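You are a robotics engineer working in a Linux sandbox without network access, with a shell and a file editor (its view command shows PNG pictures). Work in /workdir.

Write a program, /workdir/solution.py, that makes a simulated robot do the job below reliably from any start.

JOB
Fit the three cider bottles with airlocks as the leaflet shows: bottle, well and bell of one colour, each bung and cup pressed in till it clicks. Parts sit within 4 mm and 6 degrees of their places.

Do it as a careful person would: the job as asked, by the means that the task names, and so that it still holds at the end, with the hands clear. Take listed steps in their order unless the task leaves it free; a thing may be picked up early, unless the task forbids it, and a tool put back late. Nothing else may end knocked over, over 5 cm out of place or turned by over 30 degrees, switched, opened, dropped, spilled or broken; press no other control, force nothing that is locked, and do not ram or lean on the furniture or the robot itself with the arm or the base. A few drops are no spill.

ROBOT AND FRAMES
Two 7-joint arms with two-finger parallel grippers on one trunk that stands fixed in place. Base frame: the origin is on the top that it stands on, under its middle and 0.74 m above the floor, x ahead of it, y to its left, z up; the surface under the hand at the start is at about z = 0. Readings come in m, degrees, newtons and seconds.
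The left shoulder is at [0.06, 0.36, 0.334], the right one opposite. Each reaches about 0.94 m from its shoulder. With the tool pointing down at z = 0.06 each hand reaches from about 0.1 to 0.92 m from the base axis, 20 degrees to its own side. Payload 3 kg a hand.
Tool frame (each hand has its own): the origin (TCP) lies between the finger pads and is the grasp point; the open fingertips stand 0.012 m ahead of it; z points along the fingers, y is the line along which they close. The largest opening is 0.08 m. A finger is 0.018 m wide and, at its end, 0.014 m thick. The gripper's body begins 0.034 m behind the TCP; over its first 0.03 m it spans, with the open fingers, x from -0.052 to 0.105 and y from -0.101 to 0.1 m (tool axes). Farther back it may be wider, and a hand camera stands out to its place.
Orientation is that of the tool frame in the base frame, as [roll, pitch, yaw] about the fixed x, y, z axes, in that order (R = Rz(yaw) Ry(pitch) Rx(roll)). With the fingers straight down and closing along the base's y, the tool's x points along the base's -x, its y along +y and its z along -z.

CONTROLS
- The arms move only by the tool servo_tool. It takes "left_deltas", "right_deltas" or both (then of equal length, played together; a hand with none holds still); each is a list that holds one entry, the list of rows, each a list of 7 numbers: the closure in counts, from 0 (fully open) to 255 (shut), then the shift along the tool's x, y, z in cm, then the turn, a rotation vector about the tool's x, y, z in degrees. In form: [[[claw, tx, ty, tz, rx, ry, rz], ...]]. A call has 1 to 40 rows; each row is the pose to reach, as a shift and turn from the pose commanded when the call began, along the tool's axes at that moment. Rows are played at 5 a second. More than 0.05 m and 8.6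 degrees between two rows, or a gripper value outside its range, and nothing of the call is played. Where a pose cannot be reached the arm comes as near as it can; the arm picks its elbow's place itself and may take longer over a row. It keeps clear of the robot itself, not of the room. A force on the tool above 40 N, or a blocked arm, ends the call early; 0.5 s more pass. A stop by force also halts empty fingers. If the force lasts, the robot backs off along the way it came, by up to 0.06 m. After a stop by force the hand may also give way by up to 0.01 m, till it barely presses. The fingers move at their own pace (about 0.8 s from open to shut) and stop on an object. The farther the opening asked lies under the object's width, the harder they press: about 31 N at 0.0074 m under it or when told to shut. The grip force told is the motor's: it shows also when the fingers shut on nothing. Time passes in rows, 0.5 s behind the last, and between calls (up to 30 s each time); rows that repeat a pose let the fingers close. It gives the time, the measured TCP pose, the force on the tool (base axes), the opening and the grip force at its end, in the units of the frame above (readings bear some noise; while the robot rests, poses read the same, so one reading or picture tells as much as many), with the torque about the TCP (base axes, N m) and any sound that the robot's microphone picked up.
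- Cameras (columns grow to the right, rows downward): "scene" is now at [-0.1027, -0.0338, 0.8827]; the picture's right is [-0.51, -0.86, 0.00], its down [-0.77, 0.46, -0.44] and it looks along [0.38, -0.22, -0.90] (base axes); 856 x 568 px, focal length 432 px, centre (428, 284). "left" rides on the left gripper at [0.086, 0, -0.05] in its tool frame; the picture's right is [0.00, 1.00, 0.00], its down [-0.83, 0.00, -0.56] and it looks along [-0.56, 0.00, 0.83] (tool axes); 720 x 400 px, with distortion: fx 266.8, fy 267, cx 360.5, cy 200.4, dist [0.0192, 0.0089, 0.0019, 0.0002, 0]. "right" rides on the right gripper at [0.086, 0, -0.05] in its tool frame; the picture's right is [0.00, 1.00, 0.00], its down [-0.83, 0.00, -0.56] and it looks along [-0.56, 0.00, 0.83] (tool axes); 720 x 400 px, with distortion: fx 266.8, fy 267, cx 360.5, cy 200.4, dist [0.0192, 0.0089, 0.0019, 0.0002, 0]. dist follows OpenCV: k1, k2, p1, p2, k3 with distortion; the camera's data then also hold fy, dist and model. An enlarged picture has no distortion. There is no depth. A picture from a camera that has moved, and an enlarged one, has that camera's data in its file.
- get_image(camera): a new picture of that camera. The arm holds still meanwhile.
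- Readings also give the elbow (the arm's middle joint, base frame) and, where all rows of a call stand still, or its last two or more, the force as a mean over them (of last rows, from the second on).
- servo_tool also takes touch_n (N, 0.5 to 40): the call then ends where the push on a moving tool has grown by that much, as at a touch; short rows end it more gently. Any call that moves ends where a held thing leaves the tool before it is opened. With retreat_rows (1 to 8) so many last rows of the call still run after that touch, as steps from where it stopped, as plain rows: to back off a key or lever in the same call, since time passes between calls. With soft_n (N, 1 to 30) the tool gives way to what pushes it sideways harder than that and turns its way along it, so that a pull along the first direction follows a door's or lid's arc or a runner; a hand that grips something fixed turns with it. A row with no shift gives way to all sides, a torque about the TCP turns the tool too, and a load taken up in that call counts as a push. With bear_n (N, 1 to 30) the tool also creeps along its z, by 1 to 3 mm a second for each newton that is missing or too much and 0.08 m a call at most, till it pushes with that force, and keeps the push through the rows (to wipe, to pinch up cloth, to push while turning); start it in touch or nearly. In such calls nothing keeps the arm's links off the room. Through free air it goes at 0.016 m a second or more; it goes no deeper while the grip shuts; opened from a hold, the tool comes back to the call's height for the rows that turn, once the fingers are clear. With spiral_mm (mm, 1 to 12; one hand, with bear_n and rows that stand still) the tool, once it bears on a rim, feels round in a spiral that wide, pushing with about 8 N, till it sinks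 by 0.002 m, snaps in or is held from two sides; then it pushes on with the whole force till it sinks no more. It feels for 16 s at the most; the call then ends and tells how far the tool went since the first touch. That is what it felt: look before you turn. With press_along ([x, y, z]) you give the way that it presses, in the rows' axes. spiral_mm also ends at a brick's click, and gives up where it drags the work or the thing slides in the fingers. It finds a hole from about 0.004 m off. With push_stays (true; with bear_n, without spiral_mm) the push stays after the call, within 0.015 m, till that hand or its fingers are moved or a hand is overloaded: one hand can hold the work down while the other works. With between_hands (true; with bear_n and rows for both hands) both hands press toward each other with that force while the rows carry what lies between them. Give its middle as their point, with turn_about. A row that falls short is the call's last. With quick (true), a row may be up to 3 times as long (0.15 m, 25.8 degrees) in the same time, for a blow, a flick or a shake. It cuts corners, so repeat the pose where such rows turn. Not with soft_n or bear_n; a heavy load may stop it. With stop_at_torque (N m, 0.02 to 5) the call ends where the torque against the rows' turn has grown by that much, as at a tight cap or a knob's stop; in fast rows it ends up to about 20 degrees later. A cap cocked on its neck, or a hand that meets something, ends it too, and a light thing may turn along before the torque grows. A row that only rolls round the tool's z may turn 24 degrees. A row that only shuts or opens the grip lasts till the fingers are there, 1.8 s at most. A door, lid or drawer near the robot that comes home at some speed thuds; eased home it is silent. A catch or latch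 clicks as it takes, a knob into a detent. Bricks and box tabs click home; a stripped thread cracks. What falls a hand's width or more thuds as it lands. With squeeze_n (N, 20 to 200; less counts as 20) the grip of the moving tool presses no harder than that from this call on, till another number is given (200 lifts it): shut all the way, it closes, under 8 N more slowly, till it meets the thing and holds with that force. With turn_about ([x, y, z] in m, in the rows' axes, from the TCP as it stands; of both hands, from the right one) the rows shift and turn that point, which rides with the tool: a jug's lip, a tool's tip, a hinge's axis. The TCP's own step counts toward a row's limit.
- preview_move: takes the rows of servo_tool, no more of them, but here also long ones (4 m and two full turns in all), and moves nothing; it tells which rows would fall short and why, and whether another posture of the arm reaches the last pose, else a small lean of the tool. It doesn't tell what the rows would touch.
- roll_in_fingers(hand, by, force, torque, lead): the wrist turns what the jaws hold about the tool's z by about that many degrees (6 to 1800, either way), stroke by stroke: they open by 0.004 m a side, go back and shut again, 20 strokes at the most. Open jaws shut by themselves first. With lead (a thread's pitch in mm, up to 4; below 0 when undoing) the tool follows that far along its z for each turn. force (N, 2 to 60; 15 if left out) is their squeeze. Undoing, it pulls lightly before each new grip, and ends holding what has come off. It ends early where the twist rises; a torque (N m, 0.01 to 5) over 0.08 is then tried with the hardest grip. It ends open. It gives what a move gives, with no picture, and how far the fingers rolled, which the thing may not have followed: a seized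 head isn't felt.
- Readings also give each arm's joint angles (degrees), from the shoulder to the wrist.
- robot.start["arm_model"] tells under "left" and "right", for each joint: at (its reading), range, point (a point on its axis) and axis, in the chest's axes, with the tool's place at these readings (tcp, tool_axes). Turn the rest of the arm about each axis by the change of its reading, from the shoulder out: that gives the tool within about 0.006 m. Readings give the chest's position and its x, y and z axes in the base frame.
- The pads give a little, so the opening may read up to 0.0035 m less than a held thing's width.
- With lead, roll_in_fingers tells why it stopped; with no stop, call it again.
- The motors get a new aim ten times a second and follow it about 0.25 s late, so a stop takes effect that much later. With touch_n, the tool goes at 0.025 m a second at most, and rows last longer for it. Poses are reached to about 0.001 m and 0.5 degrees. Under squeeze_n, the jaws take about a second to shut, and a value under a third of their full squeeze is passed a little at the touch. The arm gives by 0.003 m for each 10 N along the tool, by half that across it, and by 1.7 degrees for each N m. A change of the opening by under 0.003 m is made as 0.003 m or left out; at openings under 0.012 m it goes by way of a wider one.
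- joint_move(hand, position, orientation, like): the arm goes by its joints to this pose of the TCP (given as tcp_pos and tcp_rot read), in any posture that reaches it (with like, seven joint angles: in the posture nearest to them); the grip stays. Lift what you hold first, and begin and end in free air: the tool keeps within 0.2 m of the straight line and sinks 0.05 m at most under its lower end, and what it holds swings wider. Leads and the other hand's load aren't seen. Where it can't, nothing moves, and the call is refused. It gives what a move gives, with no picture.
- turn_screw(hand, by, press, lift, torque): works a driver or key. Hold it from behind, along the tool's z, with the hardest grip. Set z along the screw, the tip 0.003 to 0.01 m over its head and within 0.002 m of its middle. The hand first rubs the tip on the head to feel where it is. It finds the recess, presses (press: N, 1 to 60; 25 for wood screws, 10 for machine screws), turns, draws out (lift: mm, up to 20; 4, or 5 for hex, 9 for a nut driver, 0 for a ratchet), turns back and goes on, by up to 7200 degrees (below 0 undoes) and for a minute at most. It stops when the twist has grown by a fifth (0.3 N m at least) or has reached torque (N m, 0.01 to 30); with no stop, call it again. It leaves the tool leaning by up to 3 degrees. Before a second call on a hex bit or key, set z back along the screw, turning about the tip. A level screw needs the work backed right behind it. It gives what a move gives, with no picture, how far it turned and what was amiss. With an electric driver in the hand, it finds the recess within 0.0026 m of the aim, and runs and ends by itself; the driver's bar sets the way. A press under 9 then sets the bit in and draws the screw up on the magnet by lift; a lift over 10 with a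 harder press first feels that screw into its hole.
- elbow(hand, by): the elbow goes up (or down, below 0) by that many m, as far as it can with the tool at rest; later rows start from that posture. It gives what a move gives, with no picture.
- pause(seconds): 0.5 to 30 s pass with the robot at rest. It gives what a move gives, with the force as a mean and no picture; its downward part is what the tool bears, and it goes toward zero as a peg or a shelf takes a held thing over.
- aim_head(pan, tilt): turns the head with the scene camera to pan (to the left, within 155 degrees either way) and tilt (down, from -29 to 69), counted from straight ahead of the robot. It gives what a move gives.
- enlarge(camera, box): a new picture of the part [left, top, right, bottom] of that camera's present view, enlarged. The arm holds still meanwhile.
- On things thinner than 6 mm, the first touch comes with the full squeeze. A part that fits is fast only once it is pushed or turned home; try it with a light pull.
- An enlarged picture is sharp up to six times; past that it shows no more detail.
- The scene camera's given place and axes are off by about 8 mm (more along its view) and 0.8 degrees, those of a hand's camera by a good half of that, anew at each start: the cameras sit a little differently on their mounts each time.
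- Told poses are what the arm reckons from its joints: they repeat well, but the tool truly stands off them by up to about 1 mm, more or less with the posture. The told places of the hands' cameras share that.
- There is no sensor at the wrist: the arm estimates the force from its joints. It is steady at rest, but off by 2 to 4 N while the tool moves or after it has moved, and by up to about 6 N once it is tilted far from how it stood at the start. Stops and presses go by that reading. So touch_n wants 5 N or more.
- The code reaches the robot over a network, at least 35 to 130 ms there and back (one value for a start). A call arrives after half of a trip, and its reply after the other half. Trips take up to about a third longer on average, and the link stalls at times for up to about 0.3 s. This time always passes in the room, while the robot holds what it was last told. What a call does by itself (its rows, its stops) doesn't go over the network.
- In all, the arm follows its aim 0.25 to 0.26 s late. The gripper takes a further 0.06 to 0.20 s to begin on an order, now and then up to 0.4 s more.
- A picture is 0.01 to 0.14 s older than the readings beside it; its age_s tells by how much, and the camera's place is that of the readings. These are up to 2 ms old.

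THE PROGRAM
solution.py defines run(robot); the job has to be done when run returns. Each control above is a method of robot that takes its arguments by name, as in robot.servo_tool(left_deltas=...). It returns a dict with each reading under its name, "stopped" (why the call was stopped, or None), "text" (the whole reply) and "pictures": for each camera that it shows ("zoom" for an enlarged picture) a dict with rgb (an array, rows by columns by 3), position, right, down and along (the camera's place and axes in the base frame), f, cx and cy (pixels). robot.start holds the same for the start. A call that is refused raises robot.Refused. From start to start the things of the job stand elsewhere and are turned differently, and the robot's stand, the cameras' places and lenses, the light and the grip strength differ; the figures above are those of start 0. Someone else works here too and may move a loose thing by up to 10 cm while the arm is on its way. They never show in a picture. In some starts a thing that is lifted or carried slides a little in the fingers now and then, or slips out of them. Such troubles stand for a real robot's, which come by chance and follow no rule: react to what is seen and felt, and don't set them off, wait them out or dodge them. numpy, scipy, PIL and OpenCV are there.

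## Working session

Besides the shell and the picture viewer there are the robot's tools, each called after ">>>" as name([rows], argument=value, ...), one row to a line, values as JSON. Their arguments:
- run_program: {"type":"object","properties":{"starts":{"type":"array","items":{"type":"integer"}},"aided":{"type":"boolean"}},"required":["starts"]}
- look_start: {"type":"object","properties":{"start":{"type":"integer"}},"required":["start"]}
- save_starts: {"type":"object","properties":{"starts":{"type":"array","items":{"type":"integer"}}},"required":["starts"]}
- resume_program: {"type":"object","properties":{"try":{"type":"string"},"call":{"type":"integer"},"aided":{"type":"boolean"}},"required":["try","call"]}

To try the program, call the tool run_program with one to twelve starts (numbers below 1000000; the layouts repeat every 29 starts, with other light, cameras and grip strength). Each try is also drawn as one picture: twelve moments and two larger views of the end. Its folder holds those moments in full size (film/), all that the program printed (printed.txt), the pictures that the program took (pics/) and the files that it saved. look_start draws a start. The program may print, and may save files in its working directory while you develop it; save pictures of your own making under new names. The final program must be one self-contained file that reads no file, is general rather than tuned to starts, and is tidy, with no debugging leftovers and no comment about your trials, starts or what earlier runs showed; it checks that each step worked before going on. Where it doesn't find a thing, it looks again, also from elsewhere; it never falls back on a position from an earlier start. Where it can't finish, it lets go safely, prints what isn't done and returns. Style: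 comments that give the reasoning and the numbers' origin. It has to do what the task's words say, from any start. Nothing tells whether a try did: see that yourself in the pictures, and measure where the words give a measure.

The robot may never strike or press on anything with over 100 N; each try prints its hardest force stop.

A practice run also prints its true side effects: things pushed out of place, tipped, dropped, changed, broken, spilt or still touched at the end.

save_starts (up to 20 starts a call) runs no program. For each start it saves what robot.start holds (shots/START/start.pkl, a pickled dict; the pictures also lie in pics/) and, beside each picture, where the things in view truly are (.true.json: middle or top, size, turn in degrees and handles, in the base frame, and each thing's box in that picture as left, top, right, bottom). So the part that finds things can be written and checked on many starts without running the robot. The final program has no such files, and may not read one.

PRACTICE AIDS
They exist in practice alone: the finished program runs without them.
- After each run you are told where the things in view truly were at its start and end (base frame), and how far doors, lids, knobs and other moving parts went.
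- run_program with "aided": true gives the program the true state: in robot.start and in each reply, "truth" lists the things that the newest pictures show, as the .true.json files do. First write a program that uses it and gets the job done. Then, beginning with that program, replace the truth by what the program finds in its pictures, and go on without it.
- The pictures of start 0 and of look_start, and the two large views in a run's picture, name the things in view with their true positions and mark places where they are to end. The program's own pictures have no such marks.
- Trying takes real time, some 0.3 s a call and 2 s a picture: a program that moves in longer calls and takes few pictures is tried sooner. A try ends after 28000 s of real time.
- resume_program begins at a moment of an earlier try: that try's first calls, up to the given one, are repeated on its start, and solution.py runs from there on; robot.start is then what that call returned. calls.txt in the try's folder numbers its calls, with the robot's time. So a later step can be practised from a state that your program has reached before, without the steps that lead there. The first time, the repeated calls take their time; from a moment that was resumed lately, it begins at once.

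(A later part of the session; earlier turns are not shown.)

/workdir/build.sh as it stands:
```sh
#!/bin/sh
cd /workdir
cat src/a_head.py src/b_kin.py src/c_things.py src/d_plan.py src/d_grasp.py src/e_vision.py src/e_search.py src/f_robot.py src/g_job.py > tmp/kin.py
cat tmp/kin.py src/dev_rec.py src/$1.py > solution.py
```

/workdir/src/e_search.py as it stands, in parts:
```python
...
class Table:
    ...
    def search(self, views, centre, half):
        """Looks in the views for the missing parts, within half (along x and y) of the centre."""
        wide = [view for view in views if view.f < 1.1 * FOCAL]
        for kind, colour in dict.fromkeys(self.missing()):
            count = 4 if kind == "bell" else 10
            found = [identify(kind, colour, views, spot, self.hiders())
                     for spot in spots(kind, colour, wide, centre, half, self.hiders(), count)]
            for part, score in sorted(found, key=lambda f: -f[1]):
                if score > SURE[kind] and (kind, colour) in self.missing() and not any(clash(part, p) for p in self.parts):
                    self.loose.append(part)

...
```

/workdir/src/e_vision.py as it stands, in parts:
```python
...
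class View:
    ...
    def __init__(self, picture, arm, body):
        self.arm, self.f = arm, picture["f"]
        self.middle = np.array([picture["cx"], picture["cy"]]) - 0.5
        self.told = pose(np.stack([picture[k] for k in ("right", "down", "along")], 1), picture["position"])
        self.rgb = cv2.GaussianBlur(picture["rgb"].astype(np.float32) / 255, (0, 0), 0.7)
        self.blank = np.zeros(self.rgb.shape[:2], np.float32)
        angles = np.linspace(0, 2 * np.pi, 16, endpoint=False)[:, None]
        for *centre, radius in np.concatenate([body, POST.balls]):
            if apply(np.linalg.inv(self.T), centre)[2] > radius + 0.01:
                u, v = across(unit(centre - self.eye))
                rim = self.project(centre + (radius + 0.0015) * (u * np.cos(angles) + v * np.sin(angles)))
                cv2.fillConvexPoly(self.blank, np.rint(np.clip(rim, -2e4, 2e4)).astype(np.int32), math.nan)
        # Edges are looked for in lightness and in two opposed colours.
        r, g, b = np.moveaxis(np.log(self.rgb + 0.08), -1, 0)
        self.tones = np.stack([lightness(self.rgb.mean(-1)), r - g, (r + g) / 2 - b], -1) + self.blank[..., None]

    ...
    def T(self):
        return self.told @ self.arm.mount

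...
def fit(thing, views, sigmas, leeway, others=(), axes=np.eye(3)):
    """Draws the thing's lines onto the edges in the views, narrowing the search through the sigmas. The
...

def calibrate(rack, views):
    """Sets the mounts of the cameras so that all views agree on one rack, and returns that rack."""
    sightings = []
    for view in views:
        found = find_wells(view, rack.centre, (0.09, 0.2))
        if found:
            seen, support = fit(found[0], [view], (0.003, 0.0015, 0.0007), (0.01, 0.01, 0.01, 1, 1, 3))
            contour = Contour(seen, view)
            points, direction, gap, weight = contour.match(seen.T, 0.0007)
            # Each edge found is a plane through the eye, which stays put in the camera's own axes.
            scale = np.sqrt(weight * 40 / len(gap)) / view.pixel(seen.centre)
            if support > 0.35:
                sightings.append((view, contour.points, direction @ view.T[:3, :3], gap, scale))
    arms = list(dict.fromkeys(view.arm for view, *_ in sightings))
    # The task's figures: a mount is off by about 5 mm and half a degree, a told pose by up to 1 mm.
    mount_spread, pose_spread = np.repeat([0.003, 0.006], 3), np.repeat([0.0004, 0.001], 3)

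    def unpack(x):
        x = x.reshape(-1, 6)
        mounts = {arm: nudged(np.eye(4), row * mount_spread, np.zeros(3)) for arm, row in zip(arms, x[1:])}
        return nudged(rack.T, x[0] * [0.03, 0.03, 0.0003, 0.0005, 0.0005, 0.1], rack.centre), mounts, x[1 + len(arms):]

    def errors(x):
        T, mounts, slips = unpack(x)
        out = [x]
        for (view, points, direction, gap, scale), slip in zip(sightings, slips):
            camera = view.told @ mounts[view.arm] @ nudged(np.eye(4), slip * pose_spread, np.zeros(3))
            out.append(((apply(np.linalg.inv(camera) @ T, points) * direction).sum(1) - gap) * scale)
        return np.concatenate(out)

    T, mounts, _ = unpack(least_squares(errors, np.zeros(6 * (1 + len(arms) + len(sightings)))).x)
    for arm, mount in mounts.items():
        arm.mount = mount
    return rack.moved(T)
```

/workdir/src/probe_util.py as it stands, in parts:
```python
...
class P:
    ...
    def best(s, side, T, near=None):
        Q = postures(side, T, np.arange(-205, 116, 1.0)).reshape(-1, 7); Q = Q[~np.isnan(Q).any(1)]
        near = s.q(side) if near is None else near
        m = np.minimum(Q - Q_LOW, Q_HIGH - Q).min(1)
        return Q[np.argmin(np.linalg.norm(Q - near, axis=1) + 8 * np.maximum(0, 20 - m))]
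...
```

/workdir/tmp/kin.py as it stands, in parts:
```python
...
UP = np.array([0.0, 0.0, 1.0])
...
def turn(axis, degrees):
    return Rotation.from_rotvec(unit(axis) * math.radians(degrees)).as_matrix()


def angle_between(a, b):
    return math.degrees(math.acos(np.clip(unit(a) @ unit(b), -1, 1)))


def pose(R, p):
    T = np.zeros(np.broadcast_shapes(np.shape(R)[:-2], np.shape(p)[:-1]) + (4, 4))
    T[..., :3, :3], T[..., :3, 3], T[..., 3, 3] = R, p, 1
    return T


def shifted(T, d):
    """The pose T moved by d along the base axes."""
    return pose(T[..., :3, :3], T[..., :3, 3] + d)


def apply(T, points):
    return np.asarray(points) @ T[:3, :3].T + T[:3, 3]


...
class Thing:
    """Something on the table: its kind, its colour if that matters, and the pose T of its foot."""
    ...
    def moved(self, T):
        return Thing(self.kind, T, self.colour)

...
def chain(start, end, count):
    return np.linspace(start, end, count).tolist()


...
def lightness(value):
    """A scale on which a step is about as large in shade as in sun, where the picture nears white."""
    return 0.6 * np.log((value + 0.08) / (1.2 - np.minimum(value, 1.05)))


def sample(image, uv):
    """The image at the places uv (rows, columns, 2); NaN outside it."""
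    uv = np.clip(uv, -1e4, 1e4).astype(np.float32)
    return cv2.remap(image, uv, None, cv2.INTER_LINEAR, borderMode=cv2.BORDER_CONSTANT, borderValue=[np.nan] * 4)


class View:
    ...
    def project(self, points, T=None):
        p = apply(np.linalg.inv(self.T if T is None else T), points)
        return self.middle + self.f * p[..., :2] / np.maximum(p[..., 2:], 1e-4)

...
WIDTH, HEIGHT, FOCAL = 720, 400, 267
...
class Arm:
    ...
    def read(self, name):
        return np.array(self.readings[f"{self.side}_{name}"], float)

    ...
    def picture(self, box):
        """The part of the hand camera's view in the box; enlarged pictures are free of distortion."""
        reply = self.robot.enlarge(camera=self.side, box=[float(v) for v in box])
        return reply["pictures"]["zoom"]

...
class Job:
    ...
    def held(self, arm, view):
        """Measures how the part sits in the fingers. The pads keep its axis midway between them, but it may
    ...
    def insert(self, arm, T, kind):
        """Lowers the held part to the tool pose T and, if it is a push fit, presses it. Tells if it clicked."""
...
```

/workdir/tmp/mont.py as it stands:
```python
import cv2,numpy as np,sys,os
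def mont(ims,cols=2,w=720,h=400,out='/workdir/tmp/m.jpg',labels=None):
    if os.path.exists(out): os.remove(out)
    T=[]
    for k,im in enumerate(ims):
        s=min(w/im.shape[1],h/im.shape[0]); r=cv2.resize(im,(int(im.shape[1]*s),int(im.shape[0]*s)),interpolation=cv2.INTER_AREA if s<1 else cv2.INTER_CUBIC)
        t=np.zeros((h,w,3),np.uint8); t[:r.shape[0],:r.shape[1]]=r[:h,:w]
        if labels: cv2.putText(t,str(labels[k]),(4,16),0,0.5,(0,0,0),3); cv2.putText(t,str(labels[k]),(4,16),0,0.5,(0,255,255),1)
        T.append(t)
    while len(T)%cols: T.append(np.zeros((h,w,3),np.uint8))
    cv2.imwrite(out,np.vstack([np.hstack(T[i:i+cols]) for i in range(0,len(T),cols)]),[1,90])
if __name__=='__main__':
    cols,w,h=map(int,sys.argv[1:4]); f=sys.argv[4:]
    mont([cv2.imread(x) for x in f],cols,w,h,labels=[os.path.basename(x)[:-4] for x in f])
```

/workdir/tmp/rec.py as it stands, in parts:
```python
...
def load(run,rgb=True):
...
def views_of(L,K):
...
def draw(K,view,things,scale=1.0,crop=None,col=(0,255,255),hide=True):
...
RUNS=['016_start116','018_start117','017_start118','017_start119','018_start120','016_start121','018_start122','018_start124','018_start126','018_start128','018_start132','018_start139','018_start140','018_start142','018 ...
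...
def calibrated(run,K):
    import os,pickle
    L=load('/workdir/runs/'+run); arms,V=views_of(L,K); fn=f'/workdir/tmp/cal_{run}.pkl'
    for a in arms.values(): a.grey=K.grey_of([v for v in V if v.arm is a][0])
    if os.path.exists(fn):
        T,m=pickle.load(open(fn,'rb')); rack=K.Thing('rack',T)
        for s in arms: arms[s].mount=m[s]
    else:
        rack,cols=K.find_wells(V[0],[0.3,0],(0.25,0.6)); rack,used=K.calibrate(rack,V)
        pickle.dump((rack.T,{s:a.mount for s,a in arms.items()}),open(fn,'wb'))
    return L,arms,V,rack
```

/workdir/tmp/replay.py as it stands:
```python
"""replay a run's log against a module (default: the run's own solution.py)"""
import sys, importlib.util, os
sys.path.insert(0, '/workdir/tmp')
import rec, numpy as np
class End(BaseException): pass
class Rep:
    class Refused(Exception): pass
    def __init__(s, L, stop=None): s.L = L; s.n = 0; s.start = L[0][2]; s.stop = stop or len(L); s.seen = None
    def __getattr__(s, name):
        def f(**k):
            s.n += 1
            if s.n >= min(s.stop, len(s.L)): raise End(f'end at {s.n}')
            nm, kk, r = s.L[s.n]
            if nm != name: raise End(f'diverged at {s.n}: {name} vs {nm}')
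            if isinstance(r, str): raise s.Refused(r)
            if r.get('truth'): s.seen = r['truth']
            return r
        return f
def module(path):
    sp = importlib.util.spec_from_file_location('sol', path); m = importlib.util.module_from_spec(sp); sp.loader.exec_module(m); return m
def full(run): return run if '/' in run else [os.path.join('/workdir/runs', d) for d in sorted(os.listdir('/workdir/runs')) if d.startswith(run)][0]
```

>>> run_program(starts=[146,147], aided=true)

```text
start 146: the program crashed; ended at 424 s after 352 calls; force stops 0; side effects: cider bung is still touched; picture: runs/020_start146/film.png
truly, at the start (base frame, m): green cider bottle middle [0.253, 0.358, 0.084], turned -2.0 degrees; green airlock bell middle [0.403, -0.113, 0.028], turned 174.0 degrees; yellow cider bottle middle [0.401, 0.441, 0.084], turned -63.0 degrees; yellow airlock bell middle [0.265, -0.06, 0.044], turned 130.0 degrees; red cider bottle middle [0.138, 0.183, 0.084], turned 158.0 degrees; red airlock bell middle [0.177, -0.172, 0.028], turned 123.0 degrees; rubber bung middle [0.38, -0.429, 0.016], turned 34.0 degrees; airlock cup middle [0.407, 0.157, 0.019], turned -153.0 degrees; rubber bung middle [0.34, 0.01, 0.016], turned -51.0 degrees; airlock cup middle [0.145, -0.087, 0.019], turned 111.0 degrees; rubber bung middle [0.174, -0.336, 0.016], turned -19.0 degrees; airlock cup middle [0.163, -0.267, 0.019], turned -106.0 degrees; leaflet middle [0.602, 0.102, 0.133], turned -101.0 degrees
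truly, at the end (base frame, m): green cider bottle middle [0.267, 0.147, 0.101], turned 59.0 degrees; green airlock bell middle [0.403, -0.113, 0.028], turned 174.0 degrees; yellow cider bottle middle [0.269, 0.05, 0.1], turned -132.0 degrees; red cider bottle middle [0.27, -0.049, 0.1], turned 163.0 degrees; red airlock bell middle [0.177, -0.172, 0.028], turned 123.0 degrees; rubber bung middle [0.27, -0.049, 0.185], turned 118.0 degrees; airlock cup middle [0.407, 0.157, 0.019], turned -153.0 degrees; rubber bung middle [0.263, 0.145, 0.19], turned -67.0 degrees; airlock cup middle [0.399, 0.281, 0.019], turned -151.0 degrees; rubber bung middle [0.174, -0.336, 0.016], turned -19.0 degrees; airlock cup middle [0.163, -0.267, 0.019], turned -106.0 degrees; leaflet middle [0.602, 0.102, 0.133], turned -101.0 degrees
 28.9 w 0.0246 err [ 0.   3.4 -3.3] tilt 0.5/1
[316] servo_tool ["stopped in row 6 (right hand): the force on the tool changed by as much as was asked; the commanded pose now lies on the row's line, as far along as the tool got"]
[319] servo_tool ['heard: snap']
bung red clicked True off [ 0.9974  1.9907 -0.8363] lean 0.42099599754521744 support 0.7731385086000649
[323] MOVE bung at [0.341 0.009 0.016] tilt 0 -> green right cost 1.8 slant -30 h 26.5 cpu 67
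[330] t=389 relocate bung err [-3.4 -0.5  0.1] tilt 0.1/3 sup 0.75
[333] t=391 relocate bung err [-3.7 -0.4  0.4] tilt 0.1/3 sup 0.74
[333] t=391 relocate bung err [-3.  -0.4  0.5] tilt 0.2/3 sup 0.74
[336] t=393 relocate bung err [-3.2 -0.2  0.4] tilt 0.0/3 sup 0.72
[336] t=393 relocate bung err [-3.3 -0.3  0.5] tilt 0.1/3 sup 0.74
[339] t=396 held sup 0.54 slant 10 h 27.1 w 0.0234 err [-4.6 -0.4 -3.7] tilt 40.1/2
[345] t=402 held sup 0.52 slant -20 h 21.4 w 0.0233 err [-0.8  0.1  4.9] tilt 29.5/38
[348] t=404 held sup 0.60 slant -18 h 18.9 w 0.0270 err [7.5 0.1 7. ] tilt 2.2/8
[350] servo_tool ["stopped in row 3 (right hand): the force on the tool changed by as much as was asked; the commanded pose now lies on the row's line, as far along as the tool got"]
[351] servo_tool ["stopped in row 3 (right hand): the force on the tool changed by as much as was asked; the commanded pose now lies on the row's line, as far along as the tool got"]
[352] servo_tool ['the right tool went since the first touch: [-0.0007, -0.0048, -0.0043]']
TROUBLE the bung does not find its hole
Traceback (most recent call last):
  File "solution.py", line 1825, in run
    Job(Recorder(robot)).run()
    ~~~~~~~~~~~~~~~~~~~~~~~~^^
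  File "solution.py", line 1759, in run
    self.step(kind)
    ~~~~~~~~~^^^^^^
  File "solution.py", line 1740, in step
    return self.transfer(*best)
           ~~~~~~~~~~~~~^^^^^^^
  File "solution.py", line 1820, in _tr
    return _transfer(self, move, colour)
  File "solution.py", line 1674, in transfer
    self.seat(arm, colour)
    ~~~~~~~~~^^^^^^^^^^^^^
  File "solution.py", line 1635, in seat
    clicked = self.insert(arm, T, kind)
  File "solution.py", line 1648, in insert
    raise Trouble(f"the {arm.load} does not find its hole")
<run_path>.Trouble: the bung does not find its hole

start 147: the program crashed; ended at 128 s after 93 calls; force stops 0; side effects: cider bell green is still touched; picture: runs/020_start147/film.png
truly, at the start (base frame, m): green cider bottle middle [0.296, 0.676, 0.084], turned 22.0 degrees; green airlock bell middle [0.13, 0.129, 0.023], turned -177.0 degrees; yellow airlock bell middle [0.532, -0.032, 0.028], turned 87.0 degrees; red cider bottle middle [0.376, 0.486, 0.084], turned -172.0 degrees; red airlock bell middle [0.444, 0.098, 0.028], turned -59.0 degrees; rubber bung middle [0.17, -0.191, 0.016], turned -46.0 degrees; airlock cup middle [0.52, 0.035, 0.019], turned 65.0 degrees; rubber bung middle [0.156, 0.177, 0.016], turned 72.0 degrees; airlock cup middle [0.345, 0.156, 0.019], turned 93.0 degrees; rubber bung middle [0.515, -0.114, 0.016], turned -70.0 degrees; airlock cup middle [0.239, -0.1, 0.019], turned 95.0 degrees; leaflet middle [0.611, 0.287, 0.133], turned -86.0 degrees; airlock board middle [0.374, -0.045, 0.016], turned -86.0 degrees
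truly, at the end (base frame, m): green cider bottle middle [0.296, 0.676, 0.084], turned 22.0 degrees; green airlock bell middle [0.13, 0.129, 0.103], turned -177.0 degrees; yellow airlock bell middle [0.532, -0.032, 0.028], turned 87.0 degrees; red cider bottle middle [0.376, 0.486, 0.084], turned -172.0 degrees; red airlock bell middle [0.444, 0.098, 0.028], turned -59.0 degrees; rubber bung middle [0.17, -0.191, 0.016], turned -46.0 degrees; airlock cup middle [0.52, 0.035, 0.019], turned 65.0 degrees; rubber bung middle [0.156, 0.177, 0.016], turned 72.0 degrees; airlock cup middle [0.345, 0.156, 0.019], turned 93.0 degrees; rubber bung middle [0.515, -0.114, 0.016], turned -70.0 degrees; airlock cup middle [0.239, -0.1, 0.019], turned 95.0 degrees; airlock board middle [0.374, -0.045, 0.016], turned -86.0 degrees
[64] t=66 survey [('green bottle', [0.297, 0.674, 0.084], 0), ('yellow bottle', [0.16, 0.5, 0.083], 0), ('red bottle', [0.375, 0.485, 0.084], 0), ('green bell', [0.129, 0.129, 0.021], 128), ('yellow bell', [0.531, -0.034, 0.028], 0), ('red bell', [0.443, 0.097, 0.028], 0), ('bung', [0.514, -0.116, 0.016], 0), ('bung', [0.169, -0.192, 0.016], 0), ('bung', [0.155, 0.177, 0.016], 180), ('cup', [0.52, 0.034, 0.019], 90), ('cup', [0.344, 0.156, 0.018], 90), ('cup', [0.238, -0.1, 0.018], 91)]
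[64] MOVE green bell at [0.129 0.129 0.021] tilt 128 -> [0.497 0.646 0.025] left cost 3.0 slant -105 h 11.0 cpu 31
[84] t=120 relocate green bell err [0.2 0.4 1.3] tilt 128.0/128 sup 0.67
[87] t=122 relocate green bell err [0.3 0.9 1.2] tilt 128.0/128 sup 0.69
[87] t=122 relocate green bell err [0.2 0.6 1.1] tilt 128.0/128 sup 0.67
[90] t=124 relocate green bell err [0.5 1.8 1.1] tilt 128.1/128 sup 0.73
[90] t=124 relocate green bell err [0.3 1.2 0.9] tilt 128.1/128 sup 0.70
[93] t=128 held sup 0.65 slant -106 h 11.9 w 0.0220 err [0.2 1.2 0.9] tilt 129.2/128
TROUBLE no way is found for the left arm
Traceback (most recent call last):
  File "solution.py", line 1825, in run
    Job(Recorder(robot)).run()
    ~~~~~~~~~~~~~~~~~~~~~~~~^^
  File "solution.py", line 1759, in run
    self.step(kind)
    ~~~~~~~~~^^^^^^
  File "solution.py", line 1728, in step
    if kind == "bottle" and self.clear_rack():
                            ~~~~~~~~~~~~~~~^^
  File "solution.py", line 1720, in clear_rack
    self.transfer(move)
    ~~~~~~~~~~~~~^^^^^^
  File "solution.py", line 1820, in _tr
    return _transfer(self, move, colour)
  File "solution.py", line 1676, in transfer
    self.set_down(arm, move.goal)
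    ~~~~~~~~~~~~~^^^^^^^^^^^^^^^^
  File "solution.py", line 1613, in set_down
    stance = self.carry(arm, goal)
  File "solution.py", line 1602, in carry
    self.go(arm, stance.above)
    ~~~~~~~^^^^^^^^^^^^^^^^^^^
  File "solution.py", line 1433, in go
    raise Trouble(f"no way is found for the {arm.side} arm")
<run_path>.Trouble: no way is found for the left arm
```

```bash
cd /workdir; grep -v relocate runs/020_start146/printed.txt | cut -c1-170 | sed -n 2,60p; cd runs/020_start146/pics; python /workdir/tmp/mont.py 3 480 267 $(ls *_zoom.png | tail -14)
```

```text
[64] MOVE yellow bell at [ 0.265 -0.06   0.043] tilt 0 -> [0.251 0.55  0.057] left cost 1.2 slant 30 h 54.0 cpu 30
[91] t=119 held sup 0.67 slant 29 h 55.7 w 0.0168 err [ 1.2 -1.3 -2.3] tilt 1.2/0
[107] MOVE cup at [ 0.145 -0.088  0.019] tilt 90 -> [0.394 0.291 0.022] left cost 2.5 slant 105 h 52.0 cpu 43
[129] t=170 held sup 0.49 slant 104 h 53.8 w 0.0357 err [-0.4  0.9 -2.6] tilt 89.0/90
[143] MOVE yellow bottle at [0.401 0.44  0.084] tilt 0 -> yellow left cost 0.7 slant 0 h 156.0 cpu 48
[157] t=206 held sup 0.65 slant 0 h 156.7 w 0.0289 err [-0.3  0.4 -0.3] tilt 0.1/0
[163] t=212 held sup 0.65 slant 0 h 156.1 w 0.0289 err [0.9 0.8 0.5] tilt 0.2/0
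[166] t=214 held sup 0.64 slant 0 h 156.6 w 0.0289 err [ 1.   0.9 -0.4] tilt 0.1/0
bottle yellow clicked True off [0.0718 1.0807 0.0277] lean 0.340815752501717 support 0.6284344221897149
[172] MOVE red bottle at [0.139 0.183 0.083] tilt 0 -> red right cost 0.8 slant -15 h 156.0 cpu 50
[200] t=250 held sup 0.71 slant -14 h 155.5 w 0.0286 err [-1.4  0.2  0.5] tilt 0.6/0
[208] t=258 held sup 0.69 slant -15 h 155.7 w 0.0286 err [-1.5 -0.2  0.6] tilt 0.3/1
[211] t=259 held sup 0.70 slant -15 h 155.6 w 0.0286 err [-1.7 -0.5  0.5] tilt 0.3/1
bottle red clicked True off [-0.8921  0.6056  0.4141] lean 0.3805623030872021 support 0.6135184572905824
[217] MOVE green bottle at [0.253 0.357 0.084] tilt 0 -> green left cost 0.8 slant 45 h 156.0 cpu 51
TROUBLE the green bottle is no longer where it was
[236] MOVE green bottle at [0.253 0.359 0.084] tilt 0 -> green left cost 0.8 slant -45 h 156.0 cpu 52
TROUBLE no way is found for the left arm
[237] MOVE green bottle at [0.253 0.359 0.084] tilt 0 -> green left cost 0.7 slant 45 h 156.0 cpu 54
TROUBLE the green bottle is no longer where it was
[246] MOVE green bottle at [0.253 0.359 0.084] tilt 0 -> green left cost 0.7 slant 45 h 156.0 cpu 55
TROUBLE the green bottle is no longer where it was
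[255] MOVE green bottle at [0.253 0.359 0.084] tilt 0 -> green left cost 0.8 slant 60 h 156.0 cpu 56
[269] t=316 held sup 0.72 slant 62 h 159.9 w 0.0289 err [ 1.4 -0.9 -2.7] tilt 2.5/0
[274] t=321 held sup 0.58 slant 62 h 162.2 w 0.0289 err [ 1.3  0.5 -5.3] tilt 0.6/2
[277] t=322 held sup 0.60 slant 62 h 164.6 w 0.0289 err [ 0.4  0.4 -7.2] tilt 0.6/2
bottle green clicked True off [ 0.8087 -0.2811 -1.5164] lean 0.16439162097042156 support 0.6135446187756681
[283] MOVE bung at [ 0.379 -0.43   0.016] tilt 0 -> red right cost 0.7 slant 15 h 26.5 cpu 63
[305] t=359 held sup 0.64 slant 14 h 29.2 w 0.0246 err [ 2.3 -0.6 -2.8] tilt 1.4/0
[310] t=365 held sup 0.54 slant 14 h 29.1 w 0.0246 err [ 0.   3.2 -2.5] tilt 0.5/1
[313] t=366 held sup 0.57 slant 14 h 28.9 w 0.0246 err [ 0.   3.4 -3.3] tilt 0.5/1
[316] servo_tool ["stopped in row 6 (right hand): the force on the tool changed by as much as was asked; the commanded pose now lies on the row's line, as far along as th
[319] servo_tool ['heard: snap']
bung red clicked True off [ 0.9974  1.9907 -0.8363] lean 0.42099599754521744 support 0.7731385086000649
[323] MOVE bung at [0.341 0.009 0.016] tilt 0 -> green right cost 1.8 slant -30 h 26.5 cpu 67
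[339] t=396 held sup 0.54 slant 10 h 27.1 w 0.0234 err [-4.6 -0.4 -3.7] tilt 40.1/2
[345] t=402 held sup 0.52 slant -20 h 21.4 w 0.0233 err [-0.8  0.1  4.9] tilt 29.5/38
[348] t=404 held sup 0.60 slant -18 h 18.9 w 0.0270 err [7.5 0.1 7. ] tilt 2.2/8
[350] servo_tool ["stopped in row 3 (right hand): the force on the tool changed by as much as was asked; the commanded pose now lies on the row's line, as far along as th
[351] servo_tool ["stopped in row 3 (right hand): the force on the tool changed by as much as was asked; the commanded pose now lies on the row's line, as far along as th
[352] servo_tool ['the right tool went since the first touch: [-0.0007, -0.0048, -0.0043]']
TROUBLE the bung does not find its hole
Traceback (most recent call last):
  File "solution.py", line 1825, in run
    Job(Recorder(robot)).run()
    ~~~~~~~~~~~~~~~~~~~~~~~~^^
  File "solution.py", line 1759, in run
    self.step(kind)
    ~~~~~~~~~^^^^^^
  File "solution.py", line 1740, in step
    return self.transfer(*best)
           ~~~~~~~~~~~~~^^^^^^^
  File "solution.py", line 1820, in _tr
    return _transfer(self, move, colour)
  File "solution.py", line 1674, in transfer
```

View /workdir/tmp/m.jpg

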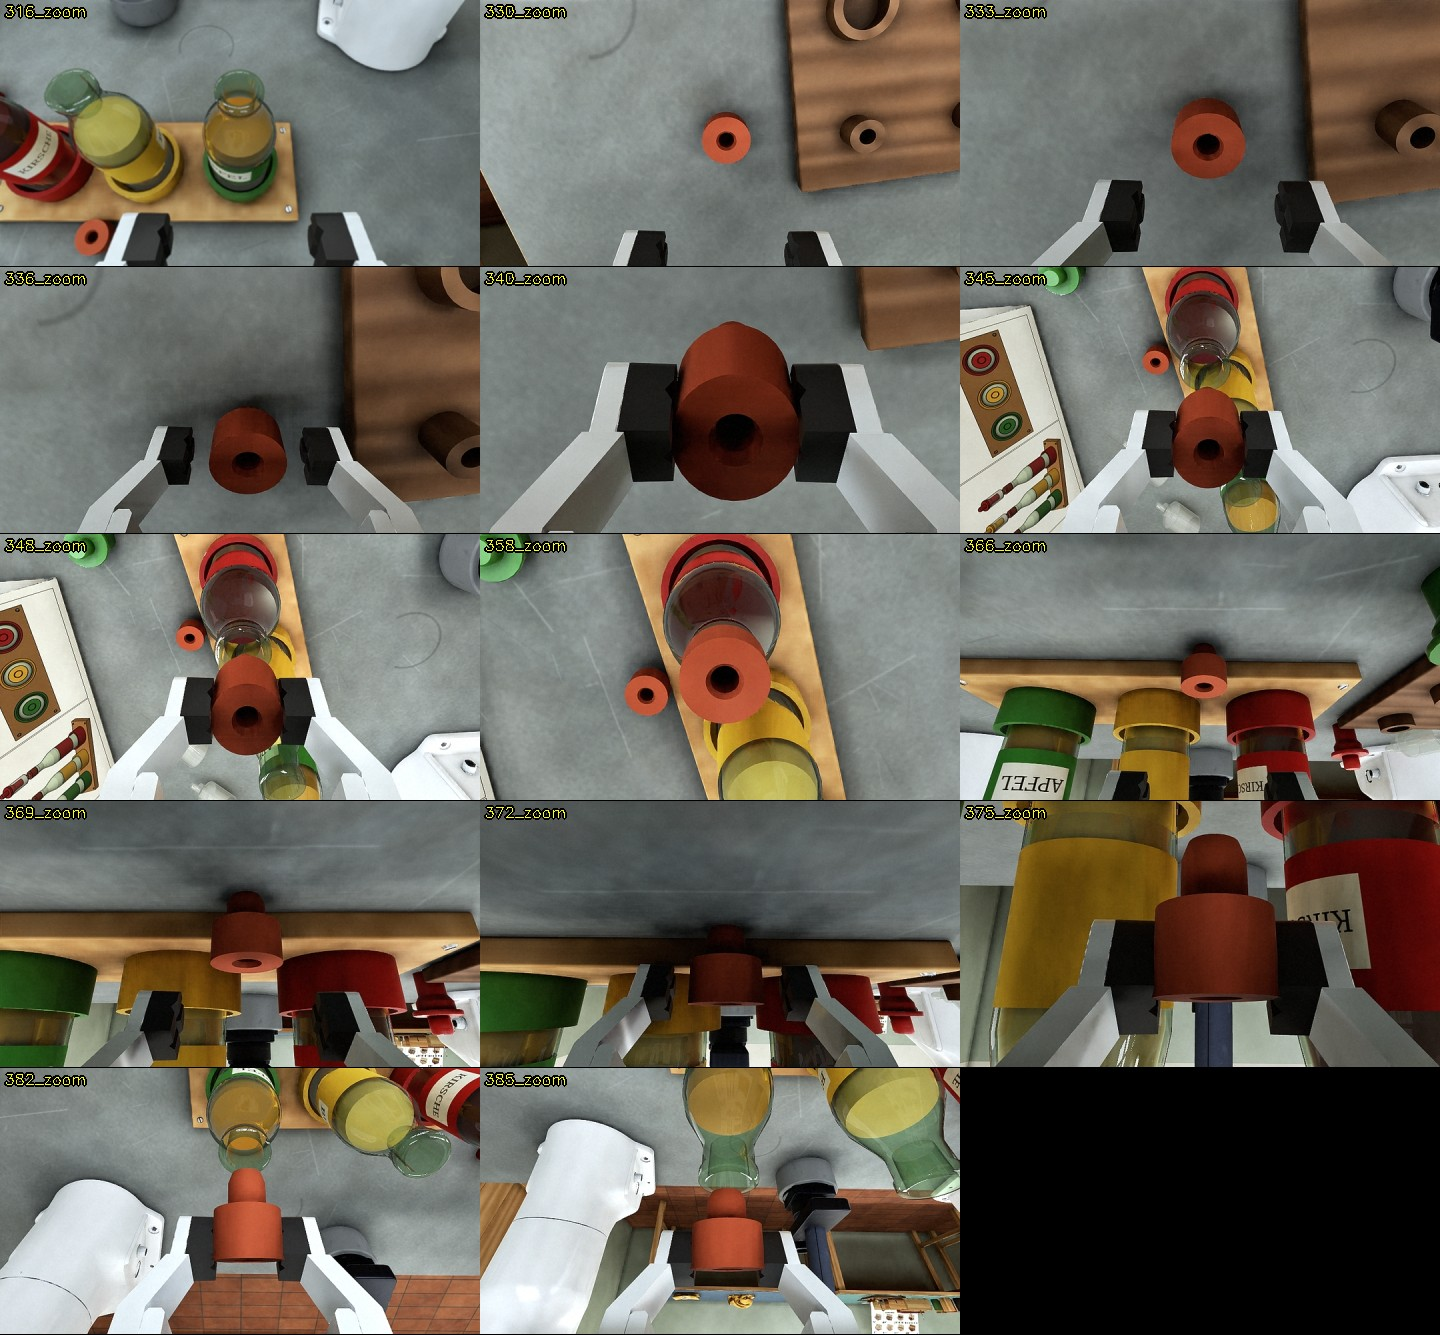

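```bash
cd /workdir
cat > tmp/t23.py <<'EOF'
import sys; sys.path.insert(0,'/workdir/tmp')
import replay, rec, numpy as np, cv2, kin as K
from mont import mont
ims=[]
for run in ('020_start146','018_start117','018_start120'):
    L=rec.load(replay.full(run)); arms,V=rec.views_of(L,K)
    for side in K.SIDES:
        v=[v for v in V if v.arm.side==side and v.f<300][1]
        im=L[v.n][2]['pictures']['zoom']['rgb'][:,:,::-1]
        crop=np.hstack([im[270:400,170:290],im[270:400,430:550]])
        big=cv2.resize(crop,None,fx=3,fy=3,interpolation=cv2.INTER_CUBIC)
        for s,o in ((-1,170),(1,430-120)):
            for x in (-.009,.009):
                for y in (.04,.054):
                    p=v.project(K.apply(v.tool,np.array([[x,s*y,.012]])))[0]
                    cv2.circle(big,(int((p[0]-o+.5)*3),int((p[1]-270+.5)*3)),2,(0,255,255),-1)
        ims.append(big)
mont(ims,2,720,390)
EOF
python tmp/t23.py
```

```text
(no output)
```

View /workdir/tmp/m.jpg

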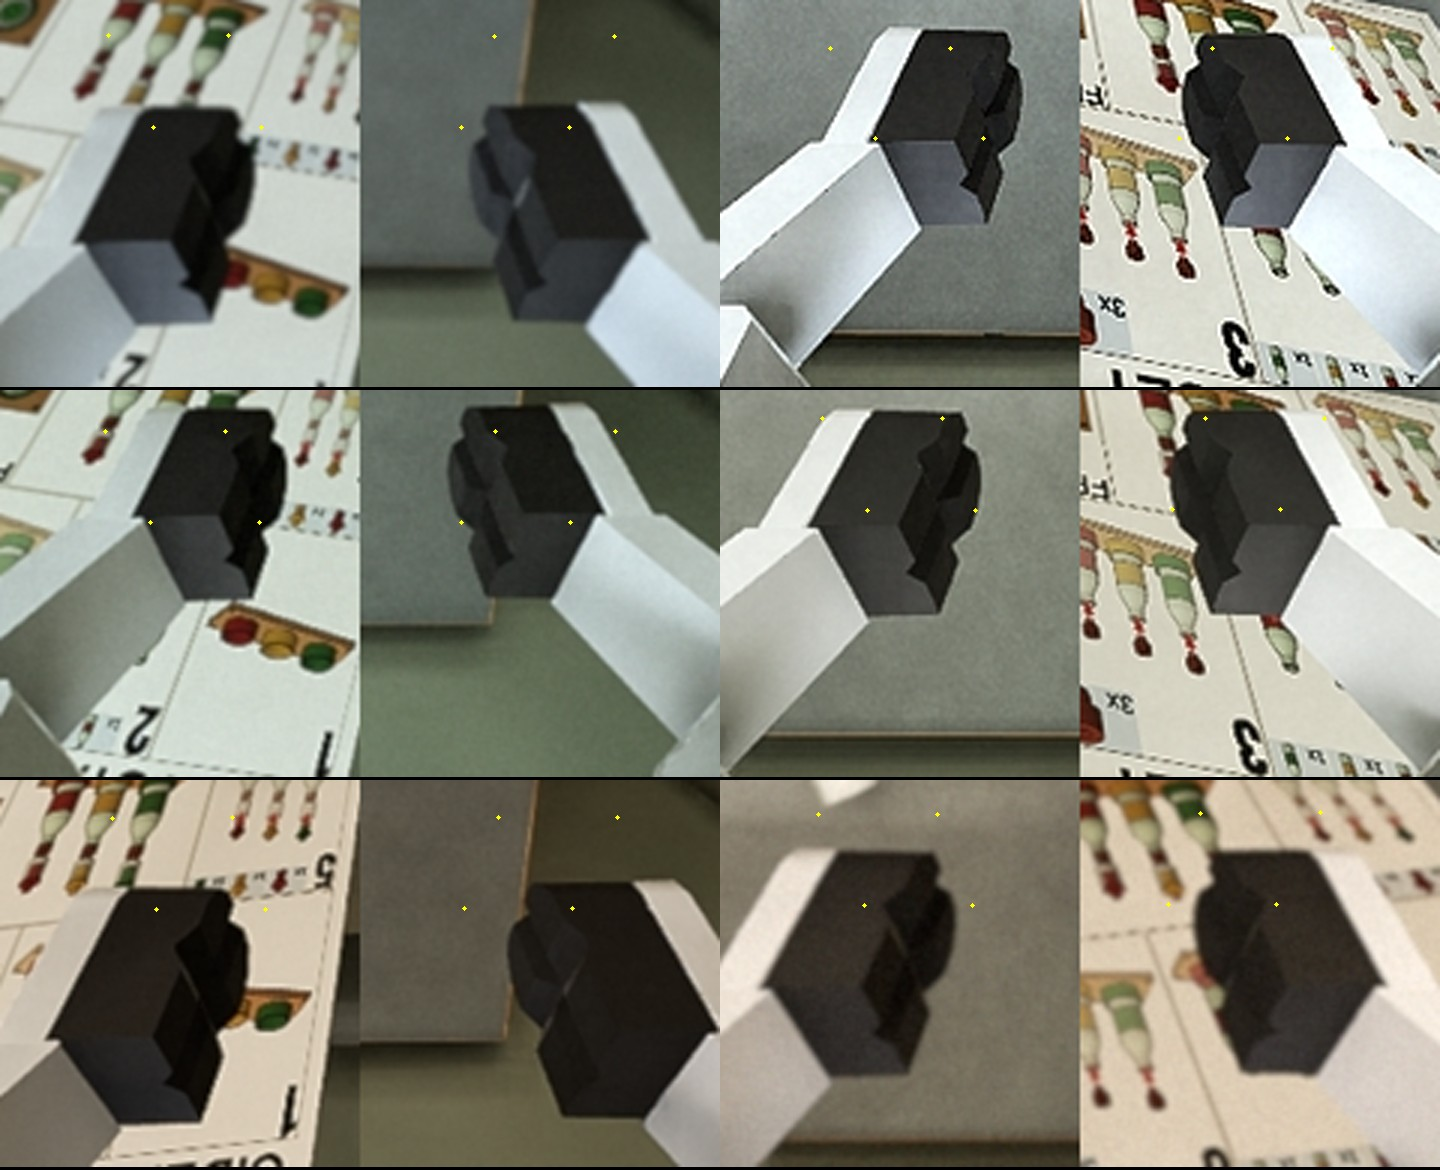

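```bash
cd /workdir && cat > tmp/t24.py <<'EOF'
import sys; sys.path.insert(0,'/workdir/tmp')
import replay, rec, numpy as np, cv2, kin as K, itertools
np.set_printoptions(precision=2,suppress=True,linewidth=170)
def pads(v,w,t,x0=0.009,z0=-0.006):
    g=v.rgb.mean(-1)
    seam=np.array([(x0,0,z) for z in np.linspace(z0+.001,z0+.014,10)]+[(x,0,z0) for x in np.linspace(x0-.001,x0-.014,10)])
    off=np.zeros(3)
    for step,n in ((0.001,9),(0.0002,6),(0.00005,4)):
        O=off+np.array(list(itertools.product(np.arange(-n,n+1)*step,repeat=3)))
        e=max(step,0.0004); sc=0
        for s in (1,-1):
            a,b=(K.sample(g,v.project(K.apply(v.tool,O[:,None]+seam+[0,s*(w/2+t+d),0]))) for d in (e,-e))
            sc=sc+np.nan_to_num(K.lightness(a)-K.lightness(b)).mean(1)
        off=O[sc.argmax()]
    return off,sc.max()/2
if __name__=='__main__':
  if sys.argv[1]=='t':
    L=rec.load(replay.full('020_start146')); arms,V=rec.views_of(L,K); R=dict(L[0][2]); W={}
    for n,(nm,k,r) in enumerate(L):
        if isinstance(r,dict) and nm!='enlarge': R.update(r)
        W[n]=dict(R)
    for v in V:
        w=W[v.n][v.arm.side+'_gripper_width']; f=W[v.n][v.arm.side+'_grip_force']
        p=v.project(K.apply(v.tool,np.array([[0,w/2+.012,0],[-0.009,-w/2-.012,-.008]])))
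        if v.arm.side=='left' and (p[:,1]<370).all() and (abs(p[:,0]-360)<340).all() and f<5 and v.n<200:
            print(v.n,round(v.f),w,*[(pads(v,w,t)[0]*1000) for t in (0.0095,0.0105,0.0115)],round(pads(v,w,0.0105)[1],2))
  else:
    D=[]
    for run in rec.RUNS[:10]:
        L,arms,V,rack=rec.calibrated(run,K)
        for side in K.SIDES:
            vs=[v for v in V if v.arm.side==side and v.f<300][-2:]
            o=[pads(v,0.0799,float(sys.argv[2])) for v in vs]; D.append(o[0][0]*1000)
            print(run,side,*[x[0]*1000 for x in o],round(o[0][1],2))
    print(np.mean(D,0),np.std(D,0))
EOF
python tmp/t24.py t
```

```text
10 270 0.08 [-5.65 -0.05 -1.7 ] [-7.25 -0.05 -0.85] [-8.95 -0.05  0.  ] 0.73
15 270 0.08 [-5.7   0.05 -2.  ] [-7.35  0.05 -1.15] [-9.    0.1  -0.25] 0.73
21 270 0.08 [-5.8  -0.1  -1.65] [-7.4 -0.1 -0.8] [-9.05 -0.1   0.05] 0.73
88 382 0.0357 [-5.75  0.1  -0.65] [-8.75  0.1   0.95] [-10.4    0.1    2.55] 0.98
123 352 0.0558 [-5.25  0.35 -0.9 ] [-7.55  0.4   0.3 ] [-9.65  0.4   1.45] 0.96
126 270 0.0558 [-5.85  0.35 -0.9 ] [-8.05  0.35  0.2 ] [-10.05   0.35   1.35] 0.8
```

```bash
cd /workdir && python tmp/t24.py all 0.0095
```

```text
016_start116 left [-1.55  0.15  2.9 ] [-1.5  0.4  3. ] 0.93
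016_start116 right [-1.7  -0.2   2.35] [-1.6  -0.4   2.05] 0.82
018_start117 left [-2.35  0.2   2.55] [-2.35  0.15  2.35] 0.83
018_start117 right [-1.9   1.05  1.9 ] [-1.85  0.3   1.85] 1.04
017_start118 left [-0.85 -0.05  2.2 ] [-1.15  0.55  2.1 ] 0.82
017_start118 right [0.45 2.05 0.9 ] [-0.05  1.85  1.05] 1.09
017_start119 left [-0.9   0.75  1.7 ] [-1.    0.95  1.85] 0.97
017_start119 right [-3.1  0.5  2. ] [-2.95  0.7   1.4 ] 0.78
018_start120 left [-1.2  -0.25  1.4 ] [-1.3   0.05  1.4 ] 0.94
018_start120 right [-1.6  1.1  1.5] [-1.9   1.55  1.65] 0.78
016_start121 left [-0.65  0.25  1.35] [-0.8   0.1   1.35] 1.04
016_start121 right [-1.55  1.85  1.85] [-1.45  1.95  1.75] 1.1
018_start122 left [-1.3   0.25  1.65] [-1.15  0.45  1.25] 0.94
018_start122 right [-3.    1.05  2.05] [-3.4  1.1  1.6] 0.74
018_start124 left [-2.3  0.5  2.4] [-2.6   0.55  1.7 ] 0.78
018_start124 right [-0.85 -1.3   1.8 ] [-0.65 -1.15  1.75] 1.02
018_start126 left [-1.95 -0.4   2.15] [-1.6  -0.05  2.  ] 0.76
018_start126 right [1.2  2.1  2.55] [1.25 2.15 2.45] 1.07
018_start128 left [-0.75  0.75  2.35] [-0.55  0.6   1.75] 0.89
018_start128 right [-2.    1.65  1.5 ] [-2.05  1.55  0.9 ] 1.27
[-1.39  0.6   1.95] [1.01 0.86 0.48]
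```

```bash
cd /workdir && python - <<'EOF'
s=open('src/e_vision.py').read()
s=s.replace('''        self.arm, self.f = arm, picture["f"]
''','''        self.arm, self.tool, self.opening, self.f = arm, arm.T, arm.opening, picture["f"]
        self.wide = self.f < 1.1 * FOCAL
''')
s=s.replace('''def calibrate(rack, views):
    """Sets the mounts of the cameras so that all views agree on one rack, and returns that rack."""
''','''# The seam between a black pad and its white finger, in tool axes with y counted from the pad's face.
SEAM = np.array(chain((0.0088, 0.0095, -0.004), (0.0088, 0.0095, 0.009), 10)
                + chain((0.0078, 0.0095, -0.005), (-0.0052, 0.0095, -0.005), 10))


def find_tcp(view):
    """Where the TCP lies in the camera's own axes, going by the seams of both fingers in a wide view."""
    light, offset = lightness(view.rgb.mean(-1)), np.zeros(3)
    for step, count in ((0.001, 10), (0.0002, 6)):
        offsets = offset + step * np.array(list(itertools.product(range(-count, count + 1), repeat=3)))
        contrast = 0
        for finger, way in itertools.product((1, -1), (1, -1)):
            points = (SEAM + [0, view.opening / 2 + way * max(step, 0.0004), 0]) * [1, finger, 1]
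            seen = sample(light, view.project(apply(view.tool, offsets[:, None] + points)))
            contrast = contrast + way * np.nan_to_num(seen).sum(1)
        offset = offsets[contrast.argmax()]
    return apply(np.linalg.inv(view.T) @ view.tool, offset)


def calibrate(rack, views):
    """Sets the mounts of the cameras so that all views agree on one rack and show the fingers where they are.
    Returns that rack."""
''')
s=s.replace('''    arms = list(dict.fromkeys(view.arm for view, *_ in sightings))
''','''    marks = [(view, find_tcp(view)) for view in views if view.wide]
    arms = list(dict.fromkeys(view.arm for view in views))
''')
s=s.replace('''x[0] * [0.03, 0.03, 0.0003, 0.0005, 0.0005, 0.1]''','''x[0] * [0.03, 0.03, 0.003, 0.0005, 0.0005, 0.1]''')
s=s.replace('''        out = [x]
''','''        out = [x] + [(apply(np.linalg.inv(view.told @ mounts[view.arm]), view.tool[:3, 3]) - tcp) / 0.0003
                     for view, tcp in marks]
''')
s=s.replace('''    return rack.moved(T)''','''    return rack.moved(shifted(T, -T[2, 3] * UP))''')
open('src/e_vision.py','w').write(s)
s=open('src/e_search.py').read()
s=s.replace("[view for view in views if view.f < 1.1 * FOCAL]","[view for view in views if view.wide]")
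open('src/e_search.py','w').write(s)
s=open('src/g_job.py').read()
s=s.replace("[view for view in views if view.f < 1.1 * FOCAL]","[view for view in views if view.wide]")
open('src/g_job.py','w').write(s)
s=open('tmp/rec.py').read()
s=s.replace("rack,used=K.calibrate(rack,V)","rack=K.calibrate(rack,V[:17])")
open('tmp/rec.py','w').write(s)
EOF
rm tmp/cal_*.pkl; ./build.sh dev_main
cat > tmp/t25.py <<'EOF'
import sys; sys.path.insert(0,'/workdir/tmp')
import replay, rec, numpy as np, cv2, kin as K
from mont import mont
np.set_printoptions(precision=1,suppress=True,linewidth=170)
L,arms,V,rack=rec.calibrated('020_start146',K); print(rack.T[:3,3]*1000)
# view call, kind, slant, h
cases=[(91,'bell',30,54),(129,'cup',105,52),(157,'bottle',0,156),(163,'bottle',0,156),(200,'bottle',-15,156),(269,'bottle',60,156),(274,'bottle',60,156),(277,'bottle',60,156),
 (305,'bung',15,26.5),(310,'bung',15,26.5),(313,'bung',15,26.5),(339,'bung',-30,26.5),(345,'bung',-30,26.5),(348,'bung',-30,26.5)]
ims=[]
for n,kind,sl,h in cases:
    v=[v for v in V if v.n==n][0]; T=v.tool
    t=min([t for t in v.truth if kind in t['name']],key=lambda t:np.linalg.norm(np.array(t['centre'])-T[:3,3]))
    R=K.turn([0,1,0],180-sl); H=K.pose(R,K.PAD*K.UP-R@(h/1000*K.UP)); out=f'{n} {kind} w{v.opening:.4f} tilt{t["tilt"]}'; best=None
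    for s in ((1,.9,.85,.8,.75) if kind=='bung' else (1,.96) if kind=='cup' else (1,)):
        p,sup=K.fit(K.Thing(kind,T@np.diag([1,s,1,1])@H),[v],(0.002,0.001,0.0005),(0.003,0.0004,0.003,0.7,8,0.7),axes=T[:3,:3])
        H2=np.linalg.inv(T)@p.T
        out+=f'\n    s{s} sup{sup:.2f} slant {np.degrees(np.arctan2(H2[0,2],-H2[2,2])):.1f} tilt {K.angle_between(p.axis,K.UP):.1f} err(tool) {T[:3,:3].T@(p.centre-t["centre"])*1000}'
        if best is None or sup>best[1]: best=p,sup
    print(out.replace('\n   ','') if kind not in('bung','cup') else out); ims.append(rec.draw(K,v,[best[0]]))
mont([ims[i] for i in (1,5,6,8,9,11)],2)
EOF
python tmp/t25.py
```

```text
[269.5  49.7   0. ]
91 bell w0.0168 tilt0 s1 sup0.63 slant 28.6 tilt 1.2 err(tool) [-1.2 -0.2  0.1]
129 cup w0.0357 tilt90
    s1 sup0.53 slant 104.0 tilt 89.1 err(tool) [0.2 0.3 0.9]
    s0.96 sup0.53 slant 105.0 tilt 90.1 err(tool) [ 2.4  0.2 -1.3]
157 bottle w0.0289 tilt0 s1 sup0.63 slant -0.2 tilt 0.3 err(tool) [ 2.   0.1 -1.7]
163 bottle w0.0289 tilt0 s1 sup0.65 slant 0.2 tilt 0.3 err(tool) [ 2.7  0.5 -2.3]
200 bottle w0.0286 tilt0 s1 sup0.70 slant -14.6 tilt 0.5 err(tool) [-0.3  1.  -1.8]
269 bottle w0.0289 tilt0 s1 sup0.59 slant 59.3 tilt 0.7 err(tool) [-4.   0.4  0.9]
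274 bottle w0.0289 tilt2 s1 sup0.63 slant 61.9 tilt 0.9 err(tool) [-7.  -0.1  2. ]
277 bottle w0.0289 tilt2 s1 sup0.51 slant 58.6 tilt 3.7 err(tool) [-5.6 -0.1  2.3]
305 bung w0.0246 tilt0
    s1 sup0.55 slant 13.6 tilt 1.5 err(tool) [-3.   0.2  0.9]
    s0.9 sup0.69 slant 14.3 tilt 0.8 err(tool) [-2.  -0.1  0.1]
    s0.85 sup0.75 slant 14.6 tilt 0.6 err(tool) [-0.9 -0.4 -0.6]
    s0.8 sup0.75 slant 14.7 tilt 0.4 err(tool) [ 0.5 -0.6 -1.5]
    s0.75 sup0.74 slant 15.0 tilt 0.2 err(tool) [ 1.7 -0.7 -2.4]
310 bung w0.0246 tilt1
    s1 sup0.44 slant 14.0 tilt 0.3 err(tool) [-2.6  0.8 -0.2]
    s0.9 sup0.64 slant 14.2 tilt 0.6 err(tool) [-3.   1.4  0.1]
    s0.85 sup0.72 slant 14.5 tilt 0.8 err(tool) [-1.7  1.2 -0.8]
    s0.8 sup0.72 slant 14.6 tilt 0.9 err(tool) [-0.4  1.1 -1.7]
    s0.75 sup0.66 slant 14.7 tilt 1.1 err(tool) [ 0.4  0.8 -2.3]
313 bung w0.0246 tilt1
    s1 sup0.47 slant 13.8 tilt 0.4 err(tool) [-3.1  0.6  0.5]
    s0.9 sup0.64 slant 14.3 tilt 0.3 err(tool) [-3.1  0.9  0.5]
    s0.85 sup0.70 slant 14.4 tilt 0.4 err(tool) [-1.7  0.7 -0.4]
    s0.8 sup0.73 slant 14.5 tilt 0.6 err(tool) [-0.5  0.5 -1.3]
    s0.75 sup0.70 slant 14.6 tilt 0.8 err(tool) [ 0.5  0.3 -1.9]
339 bung w0.0234 tilt2
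    s1 sup0.48 slant -11.9 tilt 18.3 err(tool) [-3.   0.3  0.6]
    s0.9 sup0.50 slant -11.7 tilt 18.6 err(tool) [ 1.4  0.3 -4.2]
    s0.85 sup0.54 slant -32.1 tilt 2.1 err(tool) [-3.6  0.2  0.9]
    s0.8 sup0.67 slant -30.2 tilt 0.0 err(tool) [-2.2  0.2 -0.4]
    s0.75 sup0.65 slant -39.0 tilt 8.8 err(tool) [-1.5 -0.4 -0.5]
345 bung w0.0233 tilt38
    s1 sup0.50 slant -28.4 tilt 38.3 err(tool) [-3.5 -0.4 -0.5]
    s0.9 sup0.65 slant -28.4 tilt 38.3 err(tool) [-4.  -0.3  0.1]
    s0.85 sup0.72 slant -28.4 tilt 38.3 err(tool) [-2.8 -0.3 -0.9]
    s0.8 sup0.71 slant -28.6 tilt 38.5 err(tool) [-1.3 -0.4 -1.9]
    s0.75 sup0.71 slant -28.9 tilt 38.8 err(tool) [-0.3 -0.5 -2.7]
348 bung w0.0270 tilt8
    s1 sup0.70 slant -28.5 tilt 8.8 err(tool) [-2.6 -0.  -0.9]
    s0.9 sup0.72 slant -29.0 tilt 9.3 err(tool) [-0.5 -0.1 -2.2]
    s0.85 sup0.69 slant -29.0 tilt 9.3 err(tool) [-0.2 -0.1 -2.4]
    s0.8 sup0.67 slant -29.1 tilt 9.4 err(tool) [ 0.3 -0.4 -2.8]
    s0.75 sup0.63 slant -29.1 tilt 9.5 err(tool) [ 0.2 -0.6 -2.8]
```

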